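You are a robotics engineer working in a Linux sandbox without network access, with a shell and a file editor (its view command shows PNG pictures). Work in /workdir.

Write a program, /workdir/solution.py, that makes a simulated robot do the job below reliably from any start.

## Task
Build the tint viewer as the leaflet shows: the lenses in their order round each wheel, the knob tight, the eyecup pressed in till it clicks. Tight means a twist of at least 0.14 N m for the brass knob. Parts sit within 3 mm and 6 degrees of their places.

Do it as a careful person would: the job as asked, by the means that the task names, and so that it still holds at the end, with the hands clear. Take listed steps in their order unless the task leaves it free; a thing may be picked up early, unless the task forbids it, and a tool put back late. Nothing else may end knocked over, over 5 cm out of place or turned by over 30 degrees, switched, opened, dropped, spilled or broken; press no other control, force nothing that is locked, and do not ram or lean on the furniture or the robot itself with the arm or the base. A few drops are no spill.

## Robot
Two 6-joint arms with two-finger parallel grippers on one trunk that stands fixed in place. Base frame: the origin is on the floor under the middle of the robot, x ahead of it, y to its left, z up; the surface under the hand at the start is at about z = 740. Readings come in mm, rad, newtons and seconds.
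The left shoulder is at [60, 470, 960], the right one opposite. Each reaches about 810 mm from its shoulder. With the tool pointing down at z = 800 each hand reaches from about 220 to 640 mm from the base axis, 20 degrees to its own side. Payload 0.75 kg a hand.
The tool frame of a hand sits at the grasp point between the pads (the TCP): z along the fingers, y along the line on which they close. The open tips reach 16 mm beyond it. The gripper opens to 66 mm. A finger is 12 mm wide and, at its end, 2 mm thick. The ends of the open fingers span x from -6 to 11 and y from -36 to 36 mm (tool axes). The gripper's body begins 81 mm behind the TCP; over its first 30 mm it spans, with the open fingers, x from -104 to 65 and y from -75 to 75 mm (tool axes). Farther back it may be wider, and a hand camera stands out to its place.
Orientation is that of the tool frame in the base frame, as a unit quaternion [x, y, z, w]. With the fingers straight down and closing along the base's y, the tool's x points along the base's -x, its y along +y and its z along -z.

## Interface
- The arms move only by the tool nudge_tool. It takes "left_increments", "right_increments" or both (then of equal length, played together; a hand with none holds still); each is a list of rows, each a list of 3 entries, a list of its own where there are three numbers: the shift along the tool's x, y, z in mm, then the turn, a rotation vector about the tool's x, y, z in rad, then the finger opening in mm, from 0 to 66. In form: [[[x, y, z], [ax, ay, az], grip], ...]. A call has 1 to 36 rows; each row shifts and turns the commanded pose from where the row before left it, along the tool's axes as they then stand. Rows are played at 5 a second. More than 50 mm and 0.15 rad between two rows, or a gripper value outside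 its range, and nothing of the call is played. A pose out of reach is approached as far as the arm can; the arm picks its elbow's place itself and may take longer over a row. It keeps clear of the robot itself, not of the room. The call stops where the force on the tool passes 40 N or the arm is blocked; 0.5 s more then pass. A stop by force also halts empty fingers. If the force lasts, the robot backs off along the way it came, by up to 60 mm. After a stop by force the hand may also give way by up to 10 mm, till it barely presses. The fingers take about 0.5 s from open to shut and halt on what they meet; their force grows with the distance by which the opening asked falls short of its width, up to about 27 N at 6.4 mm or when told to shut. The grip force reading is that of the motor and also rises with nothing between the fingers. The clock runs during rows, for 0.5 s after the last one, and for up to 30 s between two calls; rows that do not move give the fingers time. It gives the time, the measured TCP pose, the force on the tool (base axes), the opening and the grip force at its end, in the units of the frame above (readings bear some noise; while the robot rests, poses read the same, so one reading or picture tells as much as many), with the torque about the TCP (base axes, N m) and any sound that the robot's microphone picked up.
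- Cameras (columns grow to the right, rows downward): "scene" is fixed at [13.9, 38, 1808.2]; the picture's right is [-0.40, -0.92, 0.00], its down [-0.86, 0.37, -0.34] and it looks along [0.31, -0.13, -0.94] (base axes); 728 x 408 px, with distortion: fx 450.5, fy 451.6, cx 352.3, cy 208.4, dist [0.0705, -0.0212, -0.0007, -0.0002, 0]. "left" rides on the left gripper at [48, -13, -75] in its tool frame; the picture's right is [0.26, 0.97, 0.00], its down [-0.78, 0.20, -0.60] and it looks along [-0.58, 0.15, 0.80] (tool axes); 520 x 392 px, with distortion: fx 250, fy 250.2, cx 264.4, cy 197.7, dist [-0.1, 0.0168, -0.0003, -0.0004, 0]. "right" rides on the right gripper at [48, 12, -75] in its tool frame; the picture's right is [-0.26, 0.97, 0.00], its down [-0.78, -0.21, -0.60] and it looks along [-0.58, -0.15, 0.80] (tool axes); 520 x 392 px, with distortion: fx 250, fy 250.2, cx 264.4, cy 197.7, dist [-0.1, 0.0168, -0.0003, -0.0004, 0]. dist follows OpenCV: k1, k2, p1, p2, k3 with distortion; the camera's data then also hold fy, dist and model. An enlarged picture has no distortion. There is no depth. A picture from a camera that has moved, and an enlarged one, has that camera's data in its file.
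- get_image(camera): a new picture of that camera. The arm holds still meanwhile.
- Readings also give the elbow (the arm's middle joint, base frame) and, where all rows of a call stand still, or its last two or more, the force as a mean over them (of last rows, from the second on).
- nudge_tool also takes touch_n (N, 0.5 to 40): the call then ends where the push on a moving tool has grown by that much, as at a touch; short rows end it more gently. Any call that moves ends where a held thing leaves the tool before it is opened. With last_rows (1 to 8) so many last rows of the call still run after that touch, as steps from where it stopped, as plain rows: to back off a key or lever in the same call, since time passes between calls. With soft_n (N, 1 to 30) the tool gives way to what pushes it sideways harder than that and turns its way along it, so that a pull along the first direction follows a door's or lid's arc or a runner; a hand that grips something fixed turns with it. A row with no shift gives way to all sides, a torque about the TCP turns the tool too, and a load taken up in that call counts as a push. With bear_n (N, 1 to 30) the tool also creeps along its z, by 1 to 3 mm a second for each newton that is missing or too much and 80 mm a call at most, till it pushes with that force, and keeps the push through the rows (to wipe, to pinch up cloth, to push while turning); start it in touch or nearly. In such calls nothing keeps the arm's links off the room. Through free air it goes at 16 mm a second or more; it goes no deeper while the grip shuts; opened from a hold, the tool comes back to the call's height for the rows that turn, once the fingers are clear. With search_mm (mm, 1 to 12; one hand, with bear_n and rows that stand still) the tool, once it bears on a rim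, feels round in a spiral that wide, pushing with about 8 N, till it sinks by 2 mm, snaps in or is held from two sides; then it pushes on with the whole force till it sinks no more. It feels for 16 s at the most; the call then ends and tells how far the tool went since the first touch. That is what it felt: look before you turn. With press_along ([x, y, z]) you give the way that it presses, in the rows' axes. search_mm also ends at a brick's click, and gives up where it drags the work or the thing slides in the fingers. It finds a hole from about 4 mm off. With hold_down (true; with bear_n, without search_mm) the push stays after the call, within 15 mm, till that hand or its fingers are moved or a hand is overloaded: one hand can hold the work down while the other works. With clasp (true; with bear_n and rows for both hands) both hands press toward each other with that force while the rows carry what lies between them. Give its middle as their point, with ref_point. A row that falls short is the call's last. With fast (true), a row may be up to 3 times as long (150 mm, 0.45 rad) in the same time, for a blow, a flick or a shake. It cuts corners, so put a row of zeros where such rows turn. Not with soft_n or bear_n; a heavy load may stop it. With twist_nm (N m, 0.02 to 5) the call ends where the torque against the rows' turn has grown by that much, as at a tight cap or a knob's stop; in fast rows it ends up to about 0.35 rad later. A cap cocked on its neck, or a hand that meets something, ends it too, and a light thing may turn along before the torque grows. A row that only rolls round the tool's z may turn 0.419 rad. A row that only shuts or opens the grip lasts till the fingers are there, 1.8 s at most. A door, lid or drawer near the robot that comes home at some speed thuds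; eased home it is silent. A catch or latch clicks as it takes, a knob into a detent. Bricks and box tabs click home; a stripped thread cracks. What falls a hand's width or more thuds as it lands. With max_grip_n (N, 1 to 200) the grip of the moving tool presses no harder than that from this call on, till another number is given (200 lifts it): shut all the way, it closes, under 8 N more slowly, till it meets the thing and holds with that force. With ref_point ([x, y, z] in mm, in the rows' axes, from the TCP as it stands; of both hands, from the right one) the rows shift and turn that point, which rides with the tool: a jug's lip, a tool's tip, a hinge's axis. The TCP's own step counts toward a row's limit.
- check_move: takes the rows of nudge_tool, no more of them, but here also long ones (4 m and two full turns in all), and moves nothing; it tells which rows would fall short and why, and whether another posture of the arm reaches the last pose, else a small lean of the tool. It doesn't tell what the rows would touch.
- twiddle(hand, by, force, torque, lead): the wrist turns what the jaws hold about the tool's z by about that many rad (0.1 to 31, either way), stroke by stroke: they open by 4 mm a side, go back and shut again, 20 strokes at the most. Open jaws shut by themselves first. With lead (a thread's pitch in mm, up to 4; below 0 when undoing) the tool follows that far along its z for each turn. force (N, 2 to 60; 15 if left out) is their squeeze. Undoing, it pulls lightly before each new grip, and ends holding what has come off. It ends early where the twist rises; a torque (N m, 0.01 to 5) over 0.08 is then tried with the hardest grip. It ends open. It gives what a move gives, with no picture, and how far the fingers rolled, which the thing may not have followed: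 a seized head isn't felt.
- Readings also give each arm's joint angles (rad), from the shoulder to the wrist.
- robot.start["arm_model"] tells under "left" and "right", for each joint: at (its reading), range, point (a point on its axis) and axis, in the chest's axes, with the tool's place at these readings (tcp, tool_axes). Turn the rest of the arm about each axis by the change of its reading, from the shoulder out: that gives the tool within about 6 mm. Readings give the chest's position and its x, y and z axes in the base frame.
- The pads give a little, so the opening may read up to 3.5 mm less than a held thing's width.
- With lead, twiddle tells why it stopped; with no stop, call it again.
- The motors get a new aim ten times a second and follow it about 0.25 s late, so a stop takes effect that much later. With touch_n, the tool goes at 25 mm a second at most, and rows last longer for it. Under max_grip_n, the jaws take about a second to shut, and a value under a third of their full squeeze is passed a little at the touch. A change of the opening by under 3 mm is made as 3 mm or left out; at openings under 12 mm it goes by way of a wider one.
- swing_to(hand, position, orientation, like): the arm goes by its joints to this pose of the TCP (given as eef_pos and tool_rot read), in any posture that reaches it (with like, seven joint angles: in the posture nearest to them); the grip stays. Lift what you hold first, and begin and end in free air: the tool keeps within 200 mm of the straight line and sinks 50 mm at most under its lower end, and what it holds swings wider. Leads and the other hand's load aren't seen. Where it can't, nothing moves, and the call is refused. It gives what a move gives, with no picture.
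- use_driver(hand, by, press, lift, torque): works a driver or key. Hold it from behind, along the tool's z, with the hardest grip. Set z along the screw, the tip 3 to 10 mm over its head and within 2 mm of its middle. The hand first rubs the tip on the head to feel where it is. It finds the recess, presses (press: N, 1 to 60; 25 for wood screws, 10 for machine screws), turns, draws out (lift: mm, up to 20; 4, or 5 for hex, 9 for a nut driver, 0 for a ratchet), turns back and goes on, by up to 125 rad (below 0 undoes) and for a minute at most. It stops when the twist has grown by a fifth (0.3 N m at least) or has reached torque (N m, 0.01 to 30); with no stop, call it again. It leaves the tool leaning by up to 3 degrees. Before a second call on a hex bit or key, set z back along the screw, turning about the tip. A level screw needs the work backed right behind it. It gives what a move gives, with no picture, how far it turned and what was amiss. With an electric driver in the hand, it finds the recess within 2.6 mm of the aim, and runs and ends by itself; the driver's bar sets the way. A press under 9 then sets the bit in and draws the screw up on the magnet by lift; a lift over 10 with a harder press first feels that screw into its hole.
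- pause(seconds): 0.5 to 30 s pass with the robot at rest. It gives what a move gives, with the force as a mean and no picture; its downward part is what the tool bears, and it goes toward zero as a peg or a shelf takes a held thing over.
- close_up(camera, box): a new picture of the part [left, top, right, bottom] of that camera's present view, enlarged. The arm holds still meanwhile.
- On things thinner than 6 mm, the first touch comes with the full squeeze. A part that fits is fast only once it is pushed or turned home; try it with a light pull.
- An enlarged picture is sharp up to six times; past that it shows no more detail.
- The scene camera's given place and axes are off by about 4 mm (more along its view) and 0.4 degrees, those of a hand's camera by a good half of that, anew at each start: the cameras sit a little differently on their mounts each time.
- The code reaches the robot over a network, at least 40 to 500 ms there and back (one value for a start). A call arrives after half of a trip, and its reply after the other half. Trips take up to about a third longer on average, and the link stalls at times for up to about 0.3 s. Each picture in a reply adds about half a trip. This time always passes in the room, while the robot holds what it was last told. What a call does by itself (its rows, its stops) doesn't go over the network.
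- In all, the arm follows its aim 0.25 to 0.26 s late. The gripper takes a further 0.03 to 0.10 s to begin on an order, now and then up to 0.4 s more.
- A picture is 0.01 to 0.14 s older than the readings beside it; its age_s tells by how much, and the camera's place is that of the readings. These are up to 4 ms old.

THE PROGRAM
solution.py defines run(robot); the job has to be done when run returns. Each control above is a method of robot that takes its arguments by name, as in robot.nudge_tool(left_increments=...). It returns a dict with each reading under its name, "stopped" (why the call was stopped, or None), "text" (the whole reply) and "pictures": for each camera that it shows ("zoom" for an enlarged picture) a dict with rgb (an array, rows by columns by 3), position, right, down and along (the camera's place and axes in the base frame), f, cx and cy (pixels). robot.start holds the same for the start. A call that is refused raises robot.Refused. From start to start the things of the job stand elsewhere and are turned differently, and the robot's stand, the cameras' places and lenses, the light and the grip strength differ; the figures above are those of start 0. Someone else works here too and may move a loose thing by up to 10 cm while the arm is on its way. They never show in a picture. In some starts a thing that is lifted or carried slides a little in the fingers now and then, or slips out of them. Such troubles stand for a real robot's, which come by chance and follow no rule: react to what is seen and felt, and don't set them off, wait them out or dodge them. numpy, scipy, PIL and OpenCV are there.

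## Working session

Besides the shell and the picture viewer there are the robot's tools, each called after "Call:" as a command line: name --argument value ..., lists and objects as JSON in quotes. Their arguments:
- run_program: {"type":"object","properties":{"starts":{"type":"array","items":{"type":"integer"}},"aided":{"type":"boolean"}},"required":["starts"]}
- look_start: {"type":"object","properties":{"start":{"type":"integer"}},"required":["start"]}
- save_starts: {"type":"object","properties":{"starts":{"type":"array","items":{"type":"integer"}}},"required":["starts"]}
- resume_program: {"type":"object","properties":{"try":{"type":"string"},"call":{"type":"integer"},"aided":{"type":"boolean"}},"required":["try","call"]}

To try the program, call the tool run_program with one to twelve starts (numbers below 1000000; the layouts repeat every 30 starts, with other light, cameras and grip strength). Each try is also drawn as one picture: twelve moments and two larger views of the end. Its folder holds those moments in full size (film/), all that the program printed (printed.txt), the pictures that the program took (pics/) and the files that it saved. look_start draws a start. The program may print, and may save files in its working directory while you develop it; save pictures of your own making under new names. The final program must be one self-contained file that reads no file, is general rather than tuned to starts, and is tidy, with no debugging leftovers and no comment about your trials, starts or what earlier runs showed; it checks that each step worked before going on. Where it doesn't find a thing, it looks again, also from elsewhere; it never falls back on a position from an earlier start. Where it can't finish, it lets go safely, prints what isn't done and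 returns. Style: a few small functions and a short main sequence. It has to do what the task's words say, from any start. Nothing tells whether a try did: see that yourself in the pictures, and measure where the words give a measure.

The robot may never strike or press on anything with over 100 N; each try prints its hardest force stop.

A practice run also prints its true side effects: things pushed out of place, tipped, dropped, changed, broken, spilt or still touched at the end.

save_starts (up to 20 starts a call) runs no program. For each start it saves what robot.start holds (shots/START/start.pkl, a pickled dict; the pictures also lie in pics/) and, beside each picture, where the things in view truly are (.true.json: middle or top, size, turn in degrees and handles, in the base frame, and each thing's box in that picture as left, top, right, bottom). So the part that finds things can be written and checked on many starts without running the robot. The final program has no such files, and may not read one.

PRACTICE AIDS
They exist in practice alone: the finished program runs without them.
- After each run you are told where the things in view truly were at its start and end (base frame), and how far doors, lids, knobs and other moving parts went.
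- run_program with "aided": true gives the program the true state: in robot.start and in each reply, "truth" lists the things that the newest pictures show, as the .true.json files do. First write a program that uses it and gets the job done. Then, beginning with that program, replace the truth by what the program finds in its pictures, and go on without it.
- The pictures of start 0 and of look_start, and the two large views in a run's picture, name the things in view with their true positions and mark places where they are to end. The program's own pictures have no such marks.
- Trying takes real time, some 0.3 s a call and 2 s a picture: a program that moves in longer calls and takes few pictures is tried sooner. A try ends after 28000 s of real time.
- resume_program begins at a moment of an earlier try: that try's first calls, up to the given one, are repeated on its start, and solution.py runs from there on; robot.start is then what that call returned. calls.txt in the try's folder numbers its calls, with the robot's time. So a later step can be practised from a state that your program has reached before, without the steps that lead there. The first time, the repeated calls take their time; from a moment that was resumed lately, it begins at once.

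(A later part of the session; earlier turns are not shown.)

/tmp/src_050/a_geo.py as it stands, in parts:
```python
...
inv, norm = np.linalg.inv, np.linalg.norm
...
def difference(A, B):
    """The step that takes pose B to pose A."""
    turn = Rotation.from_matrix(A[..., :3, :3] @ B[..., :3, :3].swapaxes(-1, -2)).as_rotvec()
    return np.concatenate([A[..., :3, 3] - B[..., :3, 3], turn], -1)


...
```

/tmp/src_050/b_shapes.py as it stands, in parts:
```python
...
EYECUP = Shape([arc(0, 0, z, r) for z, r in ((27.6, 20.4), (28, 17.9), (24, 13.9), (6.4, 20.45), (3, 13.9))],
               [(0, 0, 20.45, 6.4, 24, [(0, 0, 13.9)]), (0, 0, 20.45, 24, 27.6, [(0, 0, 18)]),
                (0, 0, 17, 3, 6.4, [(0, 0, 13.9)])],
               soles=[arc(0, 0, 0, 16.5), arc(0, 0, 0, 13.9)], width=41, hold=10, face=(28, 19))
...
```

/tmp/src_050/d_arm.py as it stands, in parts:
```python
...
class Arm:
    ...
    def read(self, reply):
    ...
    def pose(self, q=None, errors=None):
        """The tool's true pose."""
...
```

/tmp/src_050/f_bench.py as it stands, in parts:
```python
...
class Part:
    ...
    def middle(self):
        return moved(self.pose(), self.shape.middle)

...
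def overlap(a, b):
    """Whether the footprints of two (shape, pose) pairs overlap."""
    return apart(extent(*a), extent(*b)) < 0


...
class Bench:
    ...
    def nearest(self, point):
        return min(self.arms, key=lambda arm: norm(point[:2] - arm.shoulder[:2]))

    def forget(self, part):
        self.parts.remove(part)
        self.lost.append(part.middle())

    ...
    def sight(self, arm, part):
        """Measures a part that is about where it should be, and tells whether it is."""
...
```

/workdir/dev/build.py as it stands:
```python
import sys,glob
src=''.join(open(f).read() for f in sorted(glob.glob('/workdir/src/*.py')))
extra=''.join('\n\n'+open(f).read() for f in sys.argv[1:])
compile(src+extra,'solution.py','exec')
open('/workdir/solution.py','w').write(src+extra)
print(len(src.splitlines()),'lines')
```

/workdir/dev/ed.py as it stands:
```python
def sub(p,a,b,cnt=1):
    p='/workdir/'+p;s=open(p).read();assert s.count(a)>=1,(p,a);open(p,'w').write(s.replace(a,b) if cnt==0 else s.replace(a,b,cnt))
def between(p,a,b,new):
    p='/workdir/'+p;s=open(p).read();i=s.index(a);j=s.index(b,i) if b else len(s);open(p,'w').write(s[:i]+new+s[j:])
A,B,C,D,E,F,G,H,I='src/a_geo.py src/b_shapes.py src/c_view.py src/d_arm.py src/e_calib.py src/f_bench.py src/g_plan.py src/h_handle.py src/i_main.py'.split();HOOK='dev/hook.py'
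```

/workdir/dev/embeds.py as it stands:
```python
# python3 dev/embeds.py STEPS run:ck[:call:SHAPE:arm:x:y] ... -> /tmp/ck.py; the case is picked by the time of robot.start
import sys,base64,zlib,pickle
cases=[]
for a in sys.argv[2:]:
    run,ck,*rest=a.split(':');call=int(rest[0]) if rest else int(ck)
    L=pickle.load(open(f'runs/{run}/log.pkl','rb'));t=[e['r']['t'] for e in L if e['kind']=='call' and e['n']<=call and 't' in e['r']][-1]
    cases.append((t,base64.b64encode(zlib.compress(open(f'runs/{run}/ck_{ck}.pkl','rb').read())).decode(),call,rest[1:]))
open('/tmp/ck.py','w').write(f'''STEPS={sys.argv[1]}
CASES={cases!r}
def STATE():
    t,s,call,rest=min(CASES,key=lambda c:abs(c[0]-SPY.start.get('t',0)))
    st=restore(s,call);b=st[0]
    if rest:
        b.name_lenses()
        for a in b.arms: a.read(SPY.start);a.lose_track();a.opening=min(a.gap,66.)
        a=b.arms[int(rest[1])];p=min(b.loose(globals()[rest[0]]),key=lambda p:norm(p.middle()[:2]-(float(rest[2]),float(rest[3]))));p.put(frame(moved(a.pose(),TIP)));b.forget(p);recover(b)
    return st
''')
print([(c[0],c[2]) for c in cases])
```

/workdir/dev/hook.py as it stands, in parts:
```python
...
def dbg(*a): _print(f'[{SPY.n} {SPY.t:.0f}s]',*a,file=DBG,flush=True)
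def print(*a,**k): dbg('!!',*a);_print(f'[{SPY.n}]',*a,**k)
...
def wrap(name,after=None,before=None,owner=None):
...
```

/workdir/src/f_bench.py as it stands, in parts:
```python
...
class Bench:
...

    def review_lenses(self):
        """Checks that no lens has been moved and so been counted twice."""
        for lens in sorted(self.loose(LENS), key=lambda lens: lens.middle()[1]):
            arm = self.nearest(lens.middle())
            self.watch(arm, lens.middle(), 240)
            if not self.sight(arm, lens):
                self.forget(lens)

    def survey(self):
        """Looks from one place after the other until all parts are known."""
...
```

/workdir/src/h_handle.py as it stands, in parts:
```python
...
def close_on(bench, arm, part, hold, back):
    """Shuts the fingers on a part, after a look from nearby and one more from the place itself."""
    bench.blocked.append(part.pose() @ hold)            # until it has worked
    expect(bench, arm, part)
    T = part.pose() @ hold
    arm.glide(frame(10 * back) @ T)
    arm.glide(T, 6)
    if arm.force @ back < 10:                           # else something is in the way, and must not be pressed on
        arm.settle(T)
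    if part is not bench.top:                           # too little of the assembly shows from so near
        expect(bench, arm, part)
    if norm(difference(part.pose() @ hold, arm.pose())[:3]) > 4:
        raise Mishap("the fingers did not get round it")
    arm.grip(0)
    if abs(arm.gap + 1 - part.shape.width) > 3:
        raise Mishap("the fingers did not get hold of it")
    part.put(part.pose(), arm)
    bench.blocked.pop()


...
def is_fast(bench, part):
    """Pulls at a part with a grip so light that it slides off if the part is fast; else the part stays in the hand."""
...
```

View /workdir/v/a.png

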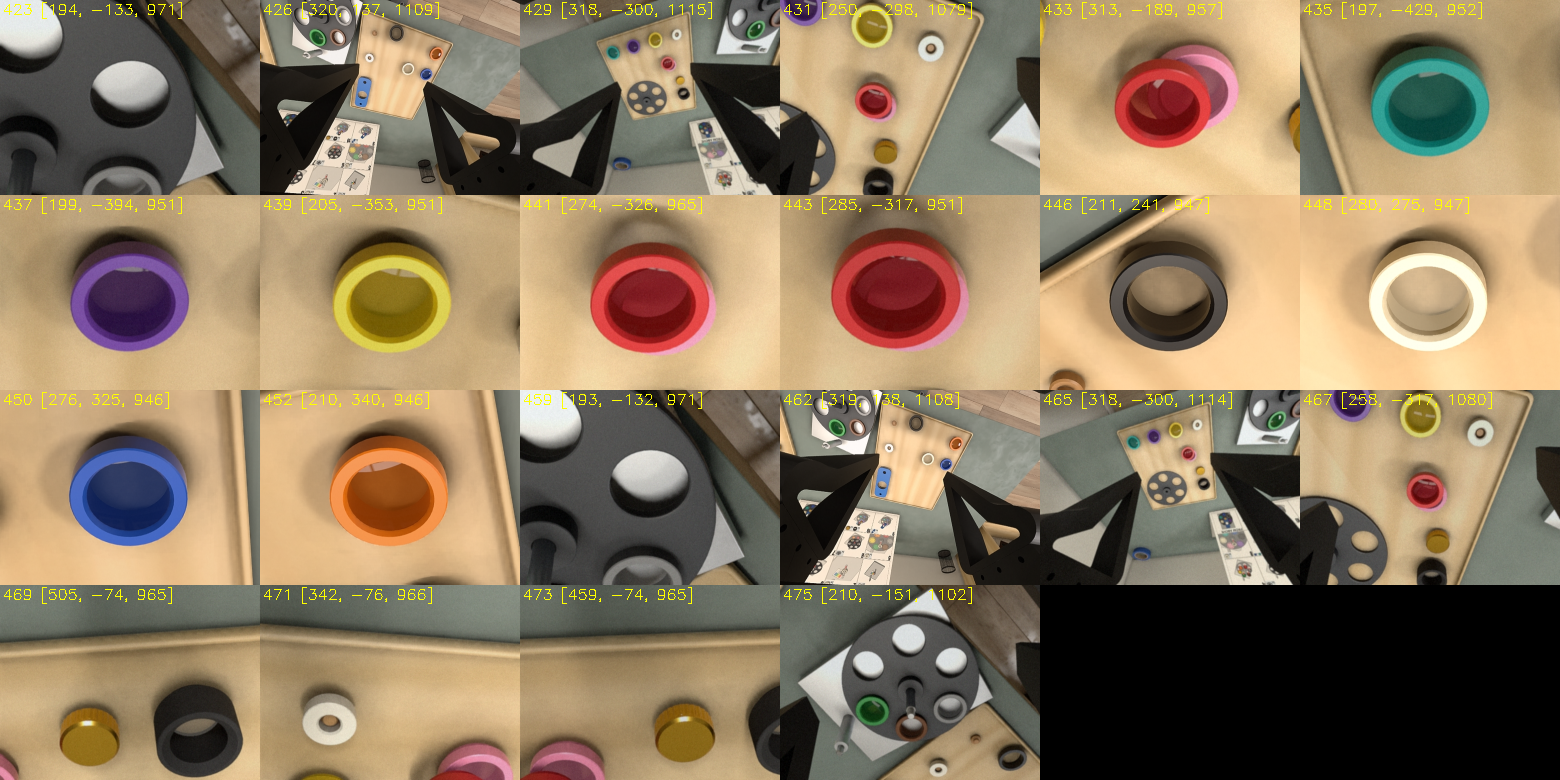

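```bash
cd /workdir && python3 - <<'E'
exec(open('dev/ed.py').read())
sub(F,'''    def review_lenses(self):''','''    def covered(self, part):
        """Whether a fallen part lies on this one."""
        above = [p for p in self.parts if p.fallen and p.parent is None and p.middle()[2] > part.middle()[2] + 3]
        return any(overlap((p.shape, p.pose()), (part.shape, part.pose())) for p in above)

    def review_lenses(self):''')
sub(F,'''            if not self.sight(arm, lens):
                self.forget(lens)

    def survey''','''            if not self.sight(arm, lens) and not self.covered(lens):
                self.forget(lens)

    def survey''')
sub(H,'''    if norm(difference(part.pose() @ hold, arm.pose())[:3]) > 4:
''','''    if norm(difference(part.pose() @ hold, arm.pose())[:3]) > (7 if part.fallen else 4):
''')
E
cat > /tmp/pull.py <<'E'
def _pull(r,c,b,seat):
    cup=next(p for p in b.parts if p.shape is EYECUP);z=cup.pose()[2,3]
    print('PULL fast:',is_fast(b,cup));b.sight(b.nearest(cup.middle()),cup);dbg('cup dz',cup.pose()[2,3]-z)
wrap('add_eyecup',_pull)
E
cat /tmp/most.py; python3 dev/build.py dev/hook.py /tmp/most.py dev/faults.py /tmp/pull.py && python3 dev/lint.py | grep -v "unused local"; ls runs | sed 's/.*start//' | sort -n | uniq | tr '\n' ' '
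```

```text
MOST=3
1859 lines
unused globals {'hole'}
unused methods set()
stored, never read set()
unknown attrs set()
long lines []
0 1 2 3 4 5 9 10 13 16 17 18 19 20 21 22 23 24 25 26 27 28 29 31 36 37 38 39 41 42 43 44 45 48 50 51 52 53 54 55 56 57 58 59 60 61 66 67 68 69 71 72 74 75 80 81 82 83 84 85 86 87 88 89 92 93 94 95 100 101 102 105 106 107 120 121 123 124 126 128 130 132 133 135 137 139 150 152 153 155 157 159 161 163 164 166 168 169 180 181 184 186 188 190 192 194 195 197 198 199 
```

Call:
run_program --starts '[83,84,85,111,112,114,115,116,117,118,119,140]'

```text
start 83: the program ran to its end; ended at 1670 s after 1014 calls; force stops 0; side effects: none; picture: runs/052_start83/film.png
truly, at the start (base frame, mm): tint viewer base middle [409.0, 57.0, 787.0], turned -98.0 degrees; white spacer middle [289.0, 234.0, 755.0], turned -90.0 degrees; white spacer middle [359.0, 234.0, 755.0], turned -90.0 degrees; white spacer middle [289.0, -94.0, 755.0], turned -90.0 degrees; lens wheel middle [483.0, 380.0, 754.0], turned -90.0 degrees; red tint lens middle [343.0, -235.0, 752.0], turned -78.0 degrees; orange tint lens middle [287.0, 432.0, 752.0], turned -90.0 degrees; yellow tint lens middle [303.0, -350.0, 749.0], turned -91.0 degrees; green tint lens middle [357.0, 296.0, 752.0], turned -90.0 degrees; brown tint lens middle [287.0, 364.0, 752.0], turned -90.0 degrees; grey tint lens middle [357.0, -292.0, 752.0], turned -90.0 degrees; lens wheel middle [483.0, -240.0, 754.0], turned -90.0 degrees; blue tint lens middle [357.0, 432.0, 752.0], turned -90.0 degrees; teal tint lens middle [287.0, -292.0, 752.0], turned -90.0 degrees; cream tint lens middle [357.0, 364.0, 752.0], turned -90.0 degrees; pink tint lens middle [357.0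, -156.0, 752.0], turned -90.0 degrees
truly, at the end (base frame, mm): tint viewer base middle [309.0, 46.0, 787.0], turned -95.0 degrees; white spacer middle [290.0, 48.0, 786.0], turned -113.0 degrees; white spacer middle [290.0, 48.0, 812.0], turned -118.0 degrees; lens wheel middle [290.0, 48.0, 799.0], turned -155.0 degrees; orange tint lens middle [258.0, 4.0, 771.0], turned -125.0 degrees; yellow tint lens middle [312.0, -1.0, 771.0], turned 92.0 degrees; green tint lens middle [343.0, 43.0, 771.0], turned -96.0 degrees; brown tint lens middle [321.0, 92.0, 771.0], turned -171.0 degrees; grey tint lens middle [267.0, 97.0, 771.0], turned -95.0 degrees; lens wheel middle [290.0, 48.0, 773.0], turned -36.0 degrees; blue tint lens middle [235.0, 52.0, 797.0], turned -38.0 degrees; teal tint lens middle [259.0, 4.0, 797.0], turned -65.0 degrees; cream tint lens middle [312.0, -1.0, 797.0], turned -140.0 degrees; pink tint lens middle [343.0, 43.0, 797.0], turned -113.0 degrees; purple tint lens middle [320.0, 92.0, 797.0], turned -156.0 degrees; black tint lens middle [267.0, 96.0, 797.0], turned -111.0 degrees
[234] green lens: it is not where it should be
[355] red lens: (let go on purpose)
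[783] bridge: (let go on purpose)
[938] The knob is tight at 0.23 N m.
[990] PULL fast: True
[1010] The eyecup has clicked, and the tint viewer is built.
[1014] real 2402 s, cpu 308 s

start 84: the program ran to its end; ended at 1791 s after 994 calls; force stops 0; side effects: none; picture: runs/052_start84/film.png
truly, at the start (base frame, mm): tint viewer base middle [464.0, -24.0, 787.0], turned -106.0 degrees; white spacer middle [289.0, 134.0, 755.0], turned -90.0 degrees; white spacer middle [359.0, 134.0, 755.0], turned -90.0 degrees; white spacer middle [289.0, -194.0, 755.0], turned -90.0 degrees; lens wheel middle [483.0, 280.0, 754.0], turned -90.0 degrees; red tint lens middle [357.0, -324.0, 752.0], turned -90.0 degrees; orange tint lens middle [330.0, 390.0, 749.0], turned 83.0 degrees; yellow tint lens middle [287.0, -256.0, 752.0], turned -90.0 degrees; green tint lens middle [357.0, 196.0, 752.0], turned -90.0 degrees; brown tint lens middle [287.0, 284.0, 752.0], turned -145.0 degrees; grey tint lens middle [357.0, -392.0, 752.0], turned -90.0 degrees; lens wheel middle [483.0, -340.0, 754.0], turned -90.0 degrees; blue tint lens middle [357.0, 332.0, 752.0], turned -90.0 degrees; teal tint lens middle [287.0, -392.0, 752.0], turned -90.0 degrees; cream tint lens middle [357.0, 264.0, 752.0], turned -90.0 degrees; pink tint lens middle [357.0, -256.0, 752.0], turned -90.0 degrees
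truly, at the end (base frame, mm): tint viewer base middle [352.0, -19.0, 787.0], turned -105.0 degrees; white spacer middle [333.0, -14.0, 786.0], turned -93.0 degrees; white spacer middle [333.0, -14.0, 760.0], turned -105.0 degrees; lens wheel middle [333.0, -14.0, 773.0], turned -105.0 degrees; red tint lens middle [281.0, 0.0, 771.0], turned -120.0 degrees; orange tint lens middle [295.0, -53.0, 771.0], turned -131.0 degrees; yellow tint lens middle [347.0, -66.0, 771.0], turned -44.0 degrees; green tint lens middle [385.0, -27.0, 771.0], turned -89.0 degrees; brown tint lens middle [371.0, 24.0, 771.0], turned 142.0 degrees; grey tint lens middle [318.0, 38.0, 771.0], turned -8.0 degrees; lens wheel middle [333.0, -14.0, 799.0], turned -44.0 degrees; blue tint lens middle [281.0, -1.0, 797.0], turned -46.0 degrees; teal tint lens middle [296.0, -53.0, 797.0], turned -91.0 degrees; cream tint lens middle [349.0, -66.0, 797.0], turned -60.0 degrees; pink tint lens middle [385.0, -27.0, 797.0], turned -103.0 degrees; purple tint lens middle [370.0, 25.0, 797.0], turned 75.0 degrees
[292] grey lens: (let go on purpose)
[724] bridge: (let go on purpose)
[810] knob: the right arm stopped: stopped in row 6 (right hand): the held thing left the tool; the commanded pose is now the measured one
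[917] The knob is tight at 0.22 N m.
[931] eyecup: (let go on purpose)
[970] PULL fast: True
[990] The eyecup has clicked, and the tint viewer is built.
[994] real 2565 s, cpu 374 s

start 85: the program ran to its end; ended at 1769 s after 1052 calls; force stops 0; side effects: none; picture: runs/052_start85/film.png
truly, at the start (base frame, mm): tint viewer base middle [430.0, -81.0, 787.0], turned -95.0 degrees; white spacer middle [332.0, 91.0, 755.0], turned -92.0 degrees; white spacer middle [402.0, 89.0, 755.0], turned -92.0 degrees; white spacer middle [339.0, -244.0, 755.0], turned -90.0 degrees; lens wheel middle [531.0, 231.0, 754.0], turned -92.0 degrees; red tint lens middle [407.0, -374.0, 752.0], turned -90.0 degrees; orange tint lens middle [337.0, 289.0, 752.0], turned -92.0 degrees; yellow tint lens middle [337.0, -306.0, 752.0], turned -90.0 degrees; green tint lens middle [402.0, 151.0, 752.0], turned -92.0 degrees; brown tint lens middle [335.0, 221.0, 752.0], turned -92.0 degrees; grey tint lens middle [407.0, -442.0, 752.0], turned -90.0 degrees; lens wheel middle [533.0, -390.0, 754.0], turned -90.0 degrees; blue tint lens middle [407.0, 287.0, 752.0], turned -92.0 degrees; teal tint lens middle [337.0, -442.0, 752.0], turned -90.0 degrees; cream tint lens middle [405.0, 219.0, 752.0], turned -92.0 degrees; pink tint lens middle [419.0, -277.0, 752.0], turned -95.0 degrees
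truly, at the end (base frame, mm): tint viewer base middle [342.0, -35.0, 787.0], turned -100.0 degrees; white spacer middle [322.0, -31.0, 760.0], turned -101.0 degrees; white spacer middle [322.0, -31.0, 786.0], turned -102.0 degrees; white spacer middle [322.0, -31.0, 812.0], turned -72.0 degrees; lens wheel middle [322.0, -31.0, 773.0], turned -99.0 degrees; orange tint lens middle [288.0, -73.0, 771.0], turned 108.0 degrees; yellow tint lens middle [341.0, -82.0, 771.0], turned -32.0 degrees; green tint lens middle [376.0, -40.0, 771.0], turned -85.0 degrees; brown tint lens middle [357.0, 11.0, 771.0], turned -161.0 degrees; grey tint lens middle [303.0, 19.0, 771.0], turned 108.0 degrees; lens wheel middle [322.0, -31.0, 799.0], turned -38.0 degrees; blue tint lens middle [269.0, -24.0, 797.0], turned -43.0 degrees; teal tint lens middle [289.0, -74.0, 797.0], turned 7.0 degrees; cream tint lens middle [342.0, -82.0, 797.0], turned -175.0 degrees; pink tint lens middle [375.0, -39.0, 797.0], turned -103.0 degrees; purple tint lens middle [355.0, 11.0, 797.0], turned -39.0 degrees
[288] grey lens: (let go on purpose)
[365] red lens: (let go on purpose)
[542] wheel: it is not where it should be
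[828] bridge: (let go on purpose)
[979] The knob is tight at 0.23 N m.
[1028] PULL fast: True
[1048] The eyecup has clicked, and the tint viewer is built.
[1052] real 2428 s, cpu 368 s

start 111: the program ran to its end; ended at 1578 s after 938 calls; force stops 0; side effects: none; picture: runs/052_start111/film.png
truly, at the start (base frame, mm): tint viewer base middle [501.0, 21.0, 787.0], turned 8.0 degrees; white spacer middle [339.0, 184.0, 755.0], turned -90.0 degrees; white spacer middle [409.0, 184.0, 755.0], turned -90.0 degrees; white spacer middle [339.0, -144.0, 755.0], turned -90.0 degrees; lens wheel middle [533.0, 330.0, 754.0], turned -90.0 degrees; red tint lens middle [407.0, -274.0, 752.0], turned -90.0 degrees; orange tint lens middle [337.0, 382.0, 752.0], turned -90.0 degrees; yellow tint lens middle [337.0, -206.0, 752.0], turned -90.0 degrees; green tint lens middle [407.0, 246.0, 752.0], turned -90.0 degrees; brown tint lens middle [315.0, 284.0, 752.0], turned 6.0 degrees; grey tint lens middle [407.0, -342.0, 752.0], turned -90.0 degrees; lens wheel middle [533.0, -290.0, 754.0], turned -90.0 degrees; blue tint lens middle [407.0, 382.0, 752.0], turned -90.0 degrees; teal tint lens middle [337.0, -400.0, 749.0], turned 37.0 degrees; cream tint lens middle [407.0, 314.0, 752.0], turned -90.0 degrees; pink tint lens middle [469.0, -170.0, 752.0], turned -22.0 degrees
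truly, at the end (base frame, mm): tint viewer base middle [342.0, 4.0, 787.0], turned -6.0 degrees; white spacer middle [340.0, -15.0, 786.0], turned -107.0 degrees; white spacer middle [340.0, -15.0, 812.0], turned -114.0 degrees; lens wheel middle [340.0, -15.0, 799.0], turned -126.0 degrees; orange tint lens middle [383.0, -48.0, 771.0], turned -6.0 degrees; yellow tint lens middle [389.0, 6.0, 771.0], turned -158.0 degrees; green tint lens middle [346.0, 38.0, 771.0], turned -143.0 degrees; brown tint lens middle [297.0, 17.0, 771.0], turned -18.0 degrees; grey tint lens middle [291.0, -37.0, 771.0], turned -111.0 degrees; lens wheel middle [340.0, -16.0, 773.0], turned -66.0 degrees; blue tint lens middle [335.0, -69.0, 797.0], turned -81.0 degrees; teal tint lens middle [384.0, -47.0, 797.0], turned 129.0 degrees; cream tint lens middle [390.0, 7.0, 797.0], turned 143.0 degrees; pink tint lens middle [346.0, 38.0, 797.0], turned 17.0 degrees; purple tint lens middle [296.0, 16.0, 797.0], turned 124.0 degrees; black tint lens middle [291.0, -37.0, 797.0], turned -97.0 degrees
[476] purple lens: (let go on purpose)
[729] knob: (let go on purpose)
[857] The knob is tight at 0.23 N m.
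[911] PULL fast: True
[934] The eyecup has clicked, and the tint viewer is built.
[938] real 2109 s, cpu 194 s

start 112: the program ran to its end; ended at 1559 s after 919 calls; force stops 0; side effects: none; picture: runs/052_start112/film.png
truly, at the start (base frame, mm): tint viewer base middle [466.0, -139.0, 787.0], turned -90.0 degrees; white spacer middle [289.0, 34.0, 755.0], turned -90.0 degrees; white spacer middle [359.0, 34.0, 755.0], turned -90.0 degrees; white spacer middle [289.0, -294.0, 755.0], turned -90.0 degrees; lens wheel middle [483.0, 180.0, 754.0], turned -90.0 degrees; red tint lens middle [357.0, -424.0, 752.0], turned -90.0 degrees; orange tint lens middle [327.0, 292.0, 747.0], turned 93.0 degrees; yellow tint lens middle [287.0, -356.0, 752.0], turned -90.0 degrees; green tint lens middle [357.0, 96.0, 752.0], turned -90.0 degrees; brown tint lens middle [287.0, 164.0, 752.0], turned -90.0 degrees; grey tint lens middle [357.0, -492.0, 752.0], turned -90.0 degrees; lens wheel middle [483.0, -440.0, 754.0], turned -90.0 degrees; blue tint lens middle [357.0, 232.0, 752.0], turned -90.0 degrees; teal tint lens middle [274.0, -550.0, 749.0], turned -87.0 degrees; cream tint lens middle [357.0, 164.0, 752.0], turned -90.0 degrees; pink tint lens middle [357.0, -356.0, 752.0], turned -90.0 degrees
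truly, at the end (base frame, mm): tint viewer base middle [302.0, -99.0, 787.0], turned -96.0 degrees; white spacer middle [282.0, -97.0, 760.0], turned -88.0 degrees; white spacer middle [283.0, -97.0, 786.0], turned -99.0 degrees; lens wheel middle [282.0, -97.0, 773.0], turned -97.0 degrees; orange tint lens middle [250.0, -140.0, 771.0], turned -55.0 degrees; yellow tint lens middle [304.0, -146.0, 771.0], turned -22.0 degrees; green tint lens middle [336.0, -103.0, 771.0], turned -142.0 degrees; brown tint lens middle [314.0, -53.0, 771.0], turned -155.0 degrees; grey tint lens middle [261.0, -47.0, 771.0], turned 70.0 degrees; lens wheel middle [282.0, -97.0, 799.0], turned -36.0 degrees; blue tint lens middle [229.0, -92.0, 797.0], turned -39.0 degrees; teal tint lens middle [251.0, -141.0, 797.0], turned 73.0 degrees; cream tint lens middle [305.0, -146.0, 797.0], turned 7.0 degrees; pink tint lens middle [336.0, -103.0, 797.0], turned -80.0 degrees; purple tint lens middle [314.0, -53.0, 797.0], turned -35.0 degrees; black tint lens middle [260.0, -48.0, 797.0], turned -111.0 degrees
[696] bridge: (let go on purpose)
[849] The knob is tight at 0.22 N m.
[897] PULL fast: True
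[915] The eyecup has clicked, and the tint viewer is built.
[919] real 2347 s, cpu 287 s

start 114: the program ran to its end; ended at 1548 s after 945 calls; force stops 0; side effects: none; picture: runs/052_start114/film.png
truly, at the start (base frame, mm): tint viewer base middle [464.0, -24.0, 787.0], turned -106.0 degrees; white spacer middle [289.0, 134.0, 755.0], turned -90.0 degrees; white spacer middle [359.0, 134.0, 755.0], turned -90.0 degrees; white spacer middle [289.0, -194.0, 755.0], turned -90.0 degrees; lens wheel middle [483.0, 280.0, 754.0], turned -90.0 degrees; red tint lens middle [357.0, -324.0, 752.0], turned -90.0 degrees; orange tint lens middle [330.0, 390.0, 749.0], turned 83.0 degrees; yellow tint lens middle [287.0, -256.0, 752.0], turned -90.0 degrees; green tint lens middle [357.0, 196.0, 752.0], turned -90.0 degrees; brown tint lens middle [287.0, 284.0, 752.0], turned -145.0 degrees; grey tint lens middle [357.0, -392.0, 752.0], turned -90.0 degrees; lens wheel middle [483.0, -340.0, 754.0], turned -90.0 degrees; blue tint lens middle [357.0, 332.0, 752.0], turned -90.0 degrees; teal tint lens middle [287.0, -392.0, 752.0], turned -90.0 degrees; cream tint lens middle [357.0, 264.0, 752.0], turned -90.0 degrees; pink tint lens middle [357.0, -256.0, 752.0], turned -90.0 degrees
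truly, at the end (base frame, mm): tint viewer base middle [346.0, -19.0, 787.0], turned -105.0 degrees; white spacer middle [327.0, -14.0, 786.0], turned -89.0 degrees; white spacer middle [327.0, -14.0, 760.0], turned -84.0 degrees; lens wheel middle [327.0, -14.0, 773.0], turned -105.0 degrees; orange tint lens middle [288.0, -52.0, 771.0], turned -127.0 degrees; yellow tint lens middle [341.0, -66.0, 771.0], turned -47.0 degrees; green tint lens middle [379.0, -28.0, 771.0], turned -88.0 degrees; brown tint lens middle [365.0, 24.0, 771.0], turned 126.0 degrees; grey tint lens middle [313.0, 38.0, 771.0], turned 23.0 degrees; lens wheel middle [327.0, -14.0, 799.0], turned -46.0 degrees; blue tint lens middle [275.0, 0.0, 797.0], turned -46.0 degrees; teal tint lens middle [289.0, -52.0, 797.0], turned -90.0 degrees; cream tint lens middle [340.0, -67.0, 797.0], turned -61.0 degrees; pink tint lens middle [379.0, -29.0, 797.0], turned -107.0 degrees; purple tint lens middle [366.0, 23.0, 797.0], turned 75.0 degrees; black tint lens middle [313.0, 38.0, 797.0], turned -105.0 degrees
[185] spacer: (let go on purpose)
[292] grey lens: (let go on purpose)
[714] bridge: (let go on purpose)
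[872] The knob is tight at 0.21 N m.
[921] PULL fast: True
[941] The eyecup has clicked, and the tint viewer is built.
[945] real 2151 s, cpu 295 s

start 115: the program ran to its end; ended at 2154 s after 1023 calls; force stops 0; side effects: none; picture: runs/052_start115/film.png
truly, at the start (base frame, mm): tint viewer base middle [430.0, -81.0, 787.0], turned -95.0 degrees; white spacer middle [332.0, 91.0, 755.0], turned -92.0 degrees; white spacer middle [402.0, 89.0, 755.0], turned -92.0 degrees; white spacer middle [339.0, -244.0, 755.0], turned -90.0 degrees; lens wheel middle [531.0, 231.0, 754.0], turned -92.0 degrees; red tint lens middle [407.0, -374.0, 752.0], turned -90.0 degrees; orange tint lens middle [337.0, 289.0, 752.0], turned -92.0 degrees; yellow tint lens middle [337.0, -306.0, 752.0], turned -90.0 degrees; green tint lens middle [402.0, 151.0, 752.0], turned -92.0 degrees; brown tint lens middle [335.0, 221.0, 752.0], turned -92.0 degrees; grey tint lens middle [407.0, -442.0, 752.0], turned -90.0 degrees; lens wheel middle [533.0, -390.0, 754.0], turned -90.0 degrees; blue tint lens middle [407.0, 287.0, 752.0], turned -92.0 degrees; teal tint lens middle [337.0, -442.0, 752.0], turned -90.0 degrees; cream tint lens middle [405.0, 219.0, 752.0], turned -92.0 degrees; pink tint lens middle [419.0, -277.0, 752.0], turned -95.0 degrees
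truly, at the end (base frame, mm): tint viewer base middle [353.0, -44.0, 787.0], turned -95.0 degrees; white spacer middle [333.0, -42.0, 760.0], turned -96.0 degrees; white spacer middle [333.0, -42.0, 786.0], turned -115.0 degrees; lens wheel middle [333.0, -42.0, 773.0], turned -94.0 degrees; orange tint lens middle [303.0, -87.0, 771.0], turned 83.0 degrees; yellow tint lens middle [357.0, -90.0, 771.0], turned -19.0 degrees; green tint lens middle [387.0, -46.0, 771.0], turned -66.0 degrees; brown tint lens middle [363.0, 3.0, 771.0], turned -154.0 degrees; grey tint lens middle [310.0, 6.0, 771.0], turned 70.0 degrees; lens wheel middle [333.0, -42.0, 799.0], turned -35.0 degrees; blue tint lens middle [279.0, -38.0, 797.0], turned -37.0 degrees; teal tint lens middle [302.0, -86.0, 797.0], turned 11.0 degrees; cream tint lens middle [356.0, -91.0, 797.0], turned -67.0 degrees; pink tint lens middle [387.0, -47.0, 797.0], turned -101.0 degrees; purple tint lens middle [363.0, 2.0, 797.0], turned -34.0 degrees; black tint lens middle [310.0, 7.0, 797.0], turned -9.0 degrees
[336] orange lens: (let go on purpose)
[612] black lens: (let go on purpose)
[755] spacer: the fingers did not get round it
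[918] The knob is tight at 0.22 N m.
[930] eyecup: (let go on purpose)
[997] PULL fast: True
[1019] The eyecup has clicked, and the tint viewer is built.
[1023] real 2427 s, cpu 213 s

start 116: the program ran to its end; ended at 1900 s after 1013 calls; force stops 0; side effects: none; picture: runs/052_start116/film.png
truly, at the start (base frame, mm): tint viewer base middle [534.0, -24.0, 787.0], turned 176.0 degrees; white spacer middle [389.0, 134.0, 755.0], turned -90.0 degrees; white spacer middle [459.0, 134.0, 755.0], turned -90.0 degrees; white spacer middle [391.0, -191.0, 755.0], turned -92.0 degrees; lens wheel middle [583.0, 280.0, 754.0], turned -90.0 degrees; red tint lens middle [526.0, -177.0, 752.0], turned 32.0 degrees; orange tint lens middle [387.0, 332.0, 752.0], turned -90.0 degrees; yellow tint lens middle [388.0, -253.0, 752.0], turned -92.0 degrees; green tint lens middle [457.0, 196.0, 752.0], turned -90.0 degrees; brown tint lens middle [366.0, 271.0, 752.0], turned -139.0 degrees; grey tint lens middle [453.0, -391.0, 752.0], turned -92.0 degrees; lens wheel middle [581.0, -343.0, 754.0], turned -92.0 degrees; blue tint lens middle [457.0, 332.0, 752.0], turned -90.0 degrees; teal tint lens middle [384.0, -389.0, 752.0], turned -92.0 degrees; cream tint lens middle [457.0, 264.0, 752.0], turned -90.0 degrees; pink tint lens middle [458.0, -255.0, 752.0], turned -92.0 degrees
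truly, at the end (base frame, mm): tint viewer base middle [383.0, -45.0, 787.0], turned -167.0 degrees; white spacer middle [378.0, -25.0, 760.0], turned -92.0 degrees; white spacer middle [378.0, -25.0, 812.0], turned -109.0 degrees; white spacer middle [378.0, -25.0, 786.0], turned -80.0 degrees; lens wheel middle [378.0, -25.0, 773.0], turned -107.0 degrees; red tint lens middle [366.0, 28.0, 771.0], turned -121.0 degrees; orange tint lens middle [327.0, -10.0, 771.0], turned 43.0 degrees; yellow tint lens middle [339.0, -62.0, 771.0], turned -96.0 degrees; green tint lens middle [391.0, -78.0, 771.0], turned -78.0 degrees; brown tint lens middle [430.0, -41.0, 771.0], turned -5.0 degrees; grey tint lens middle [418.0, 12.0, 771.0], turned -94.0 degrees; lens wheel middle [378.0, -25.0, 799.0], turned -47.0 degrees; blue tint lens middle [365.0, 27.0, 797.0], turned -92.0 degrees; teal tint lens middle [326.0, -9.0, 797.0], turned -137.0 degrees; cream tint lens middle [338.0, -62.0, 797.0], turned -155.0 degrees; pink tint lens middle [390.0, -78.0, 797.0], turned -49.0 degrees
[218] wheel: (let go on purpose)
[377] orange lens: (let go on purpose)
[580] purple lens: (let go on purpose)
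[938] The knob is tight at 0.25 N m.
[989] PULL fast: True
[1009] The eyecup has clicked, and the tint viewer is built.
[1013] real 2304 s, cpu 249 s

start 117: the program ran to its end; ended at 1511 s after 920 calls; force stops 0; side effects: none; picture: runs/052_start117/film.png
truly, at the start (base frame, mm): tint viewer base middle [549.0, -77.0, 787.0], turned -85.0 degrees; white spacer middle [393.0, 81.0, 755.0], turned -87.0 degrees; white spacer middle [463.0, 85.0, 755.0], turned -87.0 degrees; white spacer middle [389.0, -244.0, 755.0], turned -90.0 degrees; lens wheel middle [580.0, 237.0, 754.0], turned -87.0 degrees; red tint lens middle [457.0, -374.0, 752.0], turned -90.0 degrees; orange tint lens middle [381.0, 279.0, 752.0], turned -87.0 degrees; yellow tint lens middle [387.0, -306.0, 752.0], turned -90.0 degrees; green tint lens middle [458.0, 147.0, 752.0], turned -87.0 degrees; brown tint lens middle [385.0, 211.0, 752.0], turned -87.0 degrees; grey tint lens middle [457.0, -442.0, 752.0], turned -90.0 degrees; lens wheel middle [583.0, -390.0, 754.0], turned -90.0 degrees; blue tint lens middle [451.0, 283.0, 752.0], turned -87.0 degrees; teal tint lens middle [455.0, -500.0, 749.0], turned -4.0 degrees; cream tint lens middle [455.0, 215.0, 752.0], turned -87.0 degrees; pink tint lens middle [457.0, -306.0, 752.0], turned -90.0 degrees
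truly, at the end (base frame, mm): tint viewer base middle [384.0, -58.0, 787.0], turned -102.0 degrees; white spacer middle [365.0, -54.0, 786.0], turned -102.0 degrees; white spacer middle [365.0, -54.0, 812.0], turned -104.0 degrees; white spacer middle [365.0, -55.0, 760.0], turned -73.0 degrees; lens wheel middle [365.0, -54.0, 773.0], turned -102.0 degrees; orange tint lens middle [328.0, -94.0, 771.0], turned -161.0 degrees; yellow tint lens middle [381.0, -105.0, 771.0], turned -30.0 degrees; green tint lens middle [417.0, -65.0, 771.0], turned -116.0 degrees; brown tint lens middle [401.0, -14.0, 771.0], turned -161.0 degrees; grey tint lens middle [348.0, -3.0, 771.0], turned 62.0 degrees; lens wheel middle [364.0, -54.0, 799.0], turned -42.0 degrees; blue tint lens middle [312.0, -43.0, 797.0], turned -39.0 degrees; teal tint lens middle [329.0, -94.0, 797.0], turned 133.0 degrees; cream tint lens middle [381.0, -105.0, 797.0], turned -176.0 degrees; pink tint lens middle [418.0, -66.0, 797.0], turned -88.0 degrees; purple tint lens middle [401.0, -14.0, 797.0], turned -42.0 degrees
[777] The knob is tight at 0.25 N m.
[790] eyecup: (let go on purpose)
[898] PULL fast: True
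[916] The eyecup has clicked, and the tint viewer is built.
[920] real 2077 s, cpu 187 s

start 118: the program ran to its end; ended at 1851 s after 1007 calls; force stops 0; side effects: none; picture: runs/052_start118/film.png
truly, at the start (base frame, mm): tint viewer base middle [482.0, -41.0, 787.0], turned -101.0 degrees; white spacer middle [389.0, 134.0, 755.0], turned -90.0 degrees; white spacer middle [459.0, 134.0, 755.0], turned -90.0 degrees; white spacer middle [389.0, -194.0, 755.0], turned -90.0 degrees; lens wheel middle [583.0, 280.0, 754.0], turned -90.0 degrees; red tint lens middle [457.0, -324.0, 752.0], turned -90.0 degrees; orange tint lens middle [371.0, 390.0, 749.0], turned -9.0 degrees; yellow tint lens middle [387.0, -256.0, 752.0], turned -90.0 degrees; green tint lens middle [457.0, 196.0, 752.0], turned -90.0 degrees; brown tint lens middle [387.0, 264.0, 752.0], turned -90.0 degrees; grey tint lens middle [457.0, -392.0, 752.0], turned -90.0 degrees; lens wheel middle [583.0, -340.0, 754.0], turned -90.0 degrees; blue tint lens middle [457.0, 332.0, 752.0], turned -90.0 degrees; teal tint lens middle [387.0, -392.0, 752.0], turned -90.0 degrees; cream tint lens middle [457.0, 264.0, 752.0], turned -90.0 degrees; pink tint lens middle [457.0, -256.0, 752.0], turned -90.0 degrees
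truly, at the end (base frame, mm): tint viewer base middle [407.0, -53.0, 787.0], turned -102.0 degrees; white spacer middle [388.0, -48.0, 786.0], turned -55.0 degrees; white spacer middle [388.0, -49.0, 812.0], turned -107.0 degrees; white spacer middle [387.0, -49.0, 760.0], turned -89.0 degrees; lens wheel middle [387.0, -48.0, 799.0], turned -102.0 degrees; orange tint lens middle [352.0, -89.0, 771.0], turned -127.0 degrees; yellow tint lens middle [404.0, -99.0, 771.0], turned -28.0 degrees; green tint lens middle [440.0, -59.0, 771.0], turned -23.0 degrees; brown tint lens middle [423.0, -8.0, 771.0], turned -99.0 degrees; grey tint lens middle [371.0, 3.0, 771.0], turned -11.0 degrees; lens wheel middle [387.0, -48.0, 773.0], turned -42.0 degrees; blue tint lens middle [335.0, -37.0, 797.0], turned -41.0 degrees; teal tint lens middle [351.0, -88.0, 797.0], turned -72.0 degrees; cream tint lens middle [404.0, -100.0, 797.0], turned -72.0 degrees; pink tint lens middle [440.0, -60.0, 797.0], turned -102.0 degrees; purple tint lens middle [424.0, -8.0, 797.0], turned -97.0 degrees
[297] red lens: (let go on purpose)
[526] purple lens: (let go on purpose)
[821] knob: (let go on purpose)
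[931] The knob is tight at 0.22 N m.
[983] PULL fast: True
[1003] The eyecup has clicked, and the tint viewer is built.
[1007] real 2359 s, cpu 248 s

start 119: the program ran to its end; ended at 1696 s after 971 calls; force stops 0; side effects: none; picture: runs/052_start119/film.png
truly, at the start (base frame, mm): tint viewer base middle [464.0, -84.0, 787.0], turned -104.0 degrees; white spacer middle [331.0, 95.0, 755.0], turned -93.0 degrees; white spacer middle [401.0, 92.0, 755.0], turned -93.0 degrees; white spacer middle [341.0, -243.0, 755.0], turned -91.0 degrees; lens wheel middle [532.0, 231.0, 754.0], turned -93.0 degrees; red tint lens middle [407.0, -374.0, 752.0], turned -91.0 degrees; orange tint lens middle [339.0, 293.0, 752.0], turned -93.0 degrees; yellow tint lens middle [338.0, -305.0, 752.0], turned -91.0 degrees; green tint lens middle [402.0, 154.0, 752.0], turned -93.0 degrees; brown tint lens middle [315.0, 229.0, 752.0], turned 167.0 degrees; grey tint lens middle [407.0, -442.0, 752.0], turned -91.0 degrees; lens wheel middle [533.0, -391.0, 754.0], turned -91.0 degrees; blue tint lens middle [409.0, 289.0, 752.0], turned -93.0 degrees; teal tint lens middle [321.0, -499.0, 749.0], turned -158.0 degrees; cream tint lens middle [406.0, 222.0, 752.0], turned -93.0 degrees; pink tint lens middle [408.0, -306.0, 752.0], turned -91.0 degrees
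truly, at the end (base frame, mm): tint viewer base middle [365.0, -50.0, 787.0], turned -102.0 degrees; white spacer middle [345.0, -46.0, 760.0], turned -101.0 degrees; white spacer middle [345.0, -46.0, 786.0], turned -106.0 degrees; lens wheel middle [345.0, -46.0, 773.0], turned -101.0 degrees; orange tint lens middle [310.0, -86.0, 771.0], turned 120.0 degrees; yellow tint lens middle [362.0, -97.0, 771.0], turned -26.0 degrees; green tint lens middle [398.0, -57.0, 771.0], turned -118.0 degrees; brown tint lens middle [381.0, -6.0, 771.0], turned 51.0 degrees; grey tint lens middle [328.0, 6.0, 771.0], turned 62.0 degrees; lens wheel middle [345.0, -46.0, 799.0], turned -43.0 degrees; blue tint lens middle [293.0, -34.0, 797.0], turned -46.0 degrees; teal tint lens middle [309.0, -86.0, 797.0], turned -7.0 degrees; cream tint lens middle [361.0, -98.0, 797.0], turned -78.0 degrees; pink tint lens middle [397.0, -58.0, 797.0], turned -99.0 degrees; purple tint lens middle [382.0, -6.0, 797.0], turned -43.0 degrees; black tint lens middle [329.0, 6.0, 797.0], turned -105.0 degrees
[179] spacer: (let go on purpose)
[667] bridge: (let go on purpose)
[819] The knob is tight at 0.23 N m.
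[832] eyecup: (let go on purpose)
[947] PULL fast: True
[967] The eyecup has clicked, and the tint viewer is built.
[971] real 2272 s, cpu 301 s

start 140: the program ran to its end; ended at 1361 s after 794 calls; force stops 0; side effects: none; picture: runs/052_start140/film.png
truly, at the start (base frame, mm): tint viewer base middle [499.0, 16.0, 787.0], turned -77.0 degrees; white spacer middle [389.0, 184.0, 755.0], turned -90.0 degrees; white spacer middle [459.0, 184.0, 755.0], turned -90.0 degrees; white spacer middle [389.0, -144.0, 755.0], turned -90.0 degrees; lens wheel middle [583.0, 330.0, 754.0], turned -90.0 degrees; red tint lens middle [457.0, -274.0, 752.0], turned -90.0 degrees; orange tint lens middle [366.0, 382.0, 752.0], turned -170.0 degrees; yellow tint lens middle [387.0, -206.0, 752.0], turned -90.0 degrees; green tint lens middle [457.0, 246.0, 752.0], turned -90.0 degrees; brown tint lens middle [387.0, 314.0, 752.0], turned -90.0 degrees; grey tint lens middle [457.0, -342.0, 752.0], turned -90.0 degrees; lens wheel middle [583.0, -290.0, 754.0], turned -90.0 degrees; blue tint lens middle [457.0, 382.0, 752.0], turned -90.0 degrees; teal tint lens middle [387.0, -342.0, 752.0], turned -90.0 degrees; cream tint lens middle [457.0, 314.0, 752.0], turned -90.0 degrees; pink tint lens middle [457.0, -206.0, 752.0], turned -90.0 degrees
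truly, at the end (base frame, mm): tint viewer base middle [398.0, 43.0, 787.0], turned -85.0 degrees; white spacer middle [378.0, 41.0, 760.0], turned -98.0 degrees; white spacer middle [378.0, 41.0, 786.0], turned -116.0 degrees; lens wheel middle [378.0, 41.0, 773.0], turned -144.0 degrees; orange tint lens middle [356.0, -8.0, 771.0], turned 75.0 degrees; yellow tint lens middle [409.0, -3.0, 771.0], turned -27.0 degrees; green tint lens middle [432.0, 46.0, 771.0], turned -84.0 degrees; brown tint lens middle [400.0, 90.0, 771.0], turned -159.0 degrees; grey tint lens middle [346.0, 85.0, 771.0], turned -68.0 degrees; lens wheel middle [378.0, 41.0, 799.0], turned -25.0 degrees; blue tint lens middle [325.0, 36.0, 797.0], turned -26.0 degrees; teal tint lens middle [356.0, -8.0, 797.0], turned -70.0 degrees; cream tint lens middle [410.0, -3.0, 797.0], turned -175.0 degrees; pink tint lens middle [432.0, 46.0, 797.0], turned -55.0 degrees; purple tint lens middle [401.0, 91.0, 797.0], turned -98.0 degrees; black tint lens middle [347.0, 85.0, 797.0], turned -115.0 degrees
[737] The knob is tight at 0.22 N m.
[787] PULL fast: True
[790] The eyecup has clicked, and the tint viewer is built.
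[794] real 1893 s, cpu 175 s
```

```bash
cd /workdir; for s in 83 84 85; do ls runs/050_start$s/ck_* | sed 's/.*ck_//;s/.pkl//' | sort -n | tail -1; done; python3 dev/embeds.py 7 050_start83:$(ls runs/050_start83/ck_* | sed 's/.*ck_//;s/.pkl//' | sort -n | tail -1):686:BRIDGE:0:496:235 050_start84:$(ls runs/050_start84/ck_* | sed 's/.*ck_//;s/.pkl//' | sort -n | tail -1):747:BRIDGE:0:496:135 050_start85:$(ls runs/050_start85/ck_* | sed 's/.*ck_//;s/.pkl//' | sort -n | tail -1):414:LENS:1:407:-374 && python3 dev/build.py dev/hook.py /tmp/ck.py
```

```text
673
711
401
[(1051.9, 686), (1255.0, 747), (647.1, 414)]
1859 lines
```

Call:
resume_program --try "050_start83" --call 686

```text
start 83: the program ran to its end; ended at 1414 s after 176 calls; force stops 0; side effects: none; picture: runs/053_start83/film.png
truly, at the start (base frame, mm): tint viewer base middle [409.0, 57.0, 787.0], turned -98.0 degrees; white spacer middle [289.0, 234.0, 755.0], turned -90.0 degrees; white spacer middle [359.0, 234.0, 755.0], turned -90.0 degrees; white spacer middle [289.0, -94.0, 755.0], turned -90.0 degrees; lens wheel middle [483.0, 380.0, 754.0], turned -90.0 degrees; red tint lens middle [343.0, -235.0, 752.0], turned -78.0 degrees; orange tint lens middle [287.0, 432.0, 752.0], turned -90.0 degrees; yellow tint lens middle [303.0, -350.0, 749.0], turned -91.0 degrees; green tint lens middle [357.0, 296.0, 752.0], turned -90.0 degrees; brown tint lens middle [287.0, 364.0, 752.0], turned -90.0 degrees; grey tint lens middle [357.0, -292.0, 752.0], turned -90.0 degrees; lens wheel middle [483.0, -240.0, 754.0], turned -90.0 degrees; blue tint lens middle [357.0, 432.0, 752.0], turned -90.0 degrees; teal tint lens middle [287.0, -292.0, 752.0], turned -90.0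 degrees; cream tint lens middle [357.0, 364.0, 752.0], turned -90.0 degrees; pink tint lens middle [357.0, -156.0, 752.0], turned -90.0 degrees
truly, at the end (base frame, mm): tint viewer base middle [308.0, 47.0, 787.0], turned -97.0 degrees; white spacer middle [287.0, 50.0, 786.0], turned -116.0 degrees; white spacer middle [288.0, 49.0, 812.0], turned -121.0 degrees; lens wheel middle [288.0, 50.0, 799.0], turned -157.0 degrees; orange tint lens middle [254.0, 8.0, 771.0], turned -130.0 degrees; yellow tint lens middle [308.0, 0.0, 771.0], turned 89.0 degrees; green tint lens middle [341.0, 42.0, 771.0], turned -98.0 degrees; brown tint lens middle [321.0, 92.0, 771.0], turned -172.0 degrees; grey tint lens middle [268.0, 100.0, 771.0], turned -96.0 degrees; lens wheel middle [288.0, 50.0, 773.0], turned -38.0 degrees; blue tint lens middle [235.0, 56.0, 797.0], turned -39.0 degrees; teal tint lens middle [256.0, 6.0, 797.0], turned -83.0 degrees; cream tint lens middle [309.0, 0.0, 797.0], turned -142.0 degrees; pink tint lens middle [341.0, 43.0, 797.0], turned -112.0 degrees; purple tint lens middle [320.0, 93.0, 797.0], turned -156.0 degrees; black tint lens middle [267.0, 99.0, 797.0], turned -112.0 degrees
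[819] The knob is tight at 0.22 N m.
[862] real 758 s, cpu 117 s
```

Call:
resume_program --try "050_start84" --call 747

```text
start 84: the program ran to its end; ended at 1721 s after 218 calls; force stops 0; side effects: none; picture: runs/054_start84/film.png
truly, at the start (base frame, mm): tint viewer base middle [464.0, -24.0, 787.0], turned -106.0 degrees; white spacer middle [289.0, 134.0, 755.0], turned -90.0 degrees; white spacer middle [359.0, 134.0, 755.0], turned -90.0 degrees; white spacer middle [289.0, -194.0, 755.0], turned -90.0 degrees; lens wheel middle [483.0, 280.0, 754.0], turned -90.0 degrees; red tint lens middle [357.0, -324.0, 752.0], turned -90.0 degrees; orange tint lens middle [330.0, 390.0, 749.0], turned 83.0 degrees; yellow tint lens middle [287.0, -256.0, 752.0], turned -90.0 degrees; green tint lens middle [357.0, 196.0, 752.0], turned -90.0 degrees; brown tint lens middle [287.0, 284.0, 752.0], turned -145.0 degrees; grey tint lens middle [357.0, -392.0, 752.0], turned -90.0 degrees; lens wheel middle [483.0, -340.0, 754.0], turned -90.0 degrees; blue tint lens middle [357.0, 332.0, 752.0], turned -90.0 degrees; teal tint lens middle [287.0, -392.0, 752.0], turned -90.0 degrees; cream tint lens middle [357.0, 264.0, 752.0], turned -90.0 degrees; pink tint lens middle [357.0, -256.0, 752.0], turned -90.0 degrees
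truly, at the end (base frame, mm): tint viewer base middle [350.0, -21.0, 787.0], turned -104.0 degrees; white spacer middle [331.0, -15.0, 786.0], turned -83.0 degrees; white spacer middle [331.0, -16.0, 760.0], turned -103.0 degrees; lens wheel middle [331.0, -15.0, 773.0], turned -104.0 degrees; red tint lens middle [279.0, -2.0, 771.0], turned -121.0 degrees; orange tint lens middle [293.0, -54.0, 771.0], turned -131.0 degrees; yellow tint lens middle [345.0, -68.0, 771.0], turned -45.0 degrees; green tint lens middle [383.0, -29.0, 771.0], turned -88.0 degrees; brown tint lens middle [368.0, 23.0, 771.0], turned 140.0 degrees; grey tint lens middle [316.0, 37.0, 771.0], turned 59.0 degrees; lens wheel middle [330.0, -16.0, 799.0], turned -44.0 degrees; blue tint lens middle [278.0, -3.0, 797.0], turned -45.0 degrees; teal tint lens middle [293.0, -55.0, 797.0], turned -74.0 degrees; cream tint lens middle [346.0, -68.0, 797.0], turned -60.0 degrees; pink tint lens middle [383.0, -29.0, 797.0], turned -103.0 degrees; purple tint lens middle [368.0, 23.0, 797.0], turned 76.0 degrees
[909] The knob is tight at 0.21 N m.
[965] real 773 s, cpu 178 s
```

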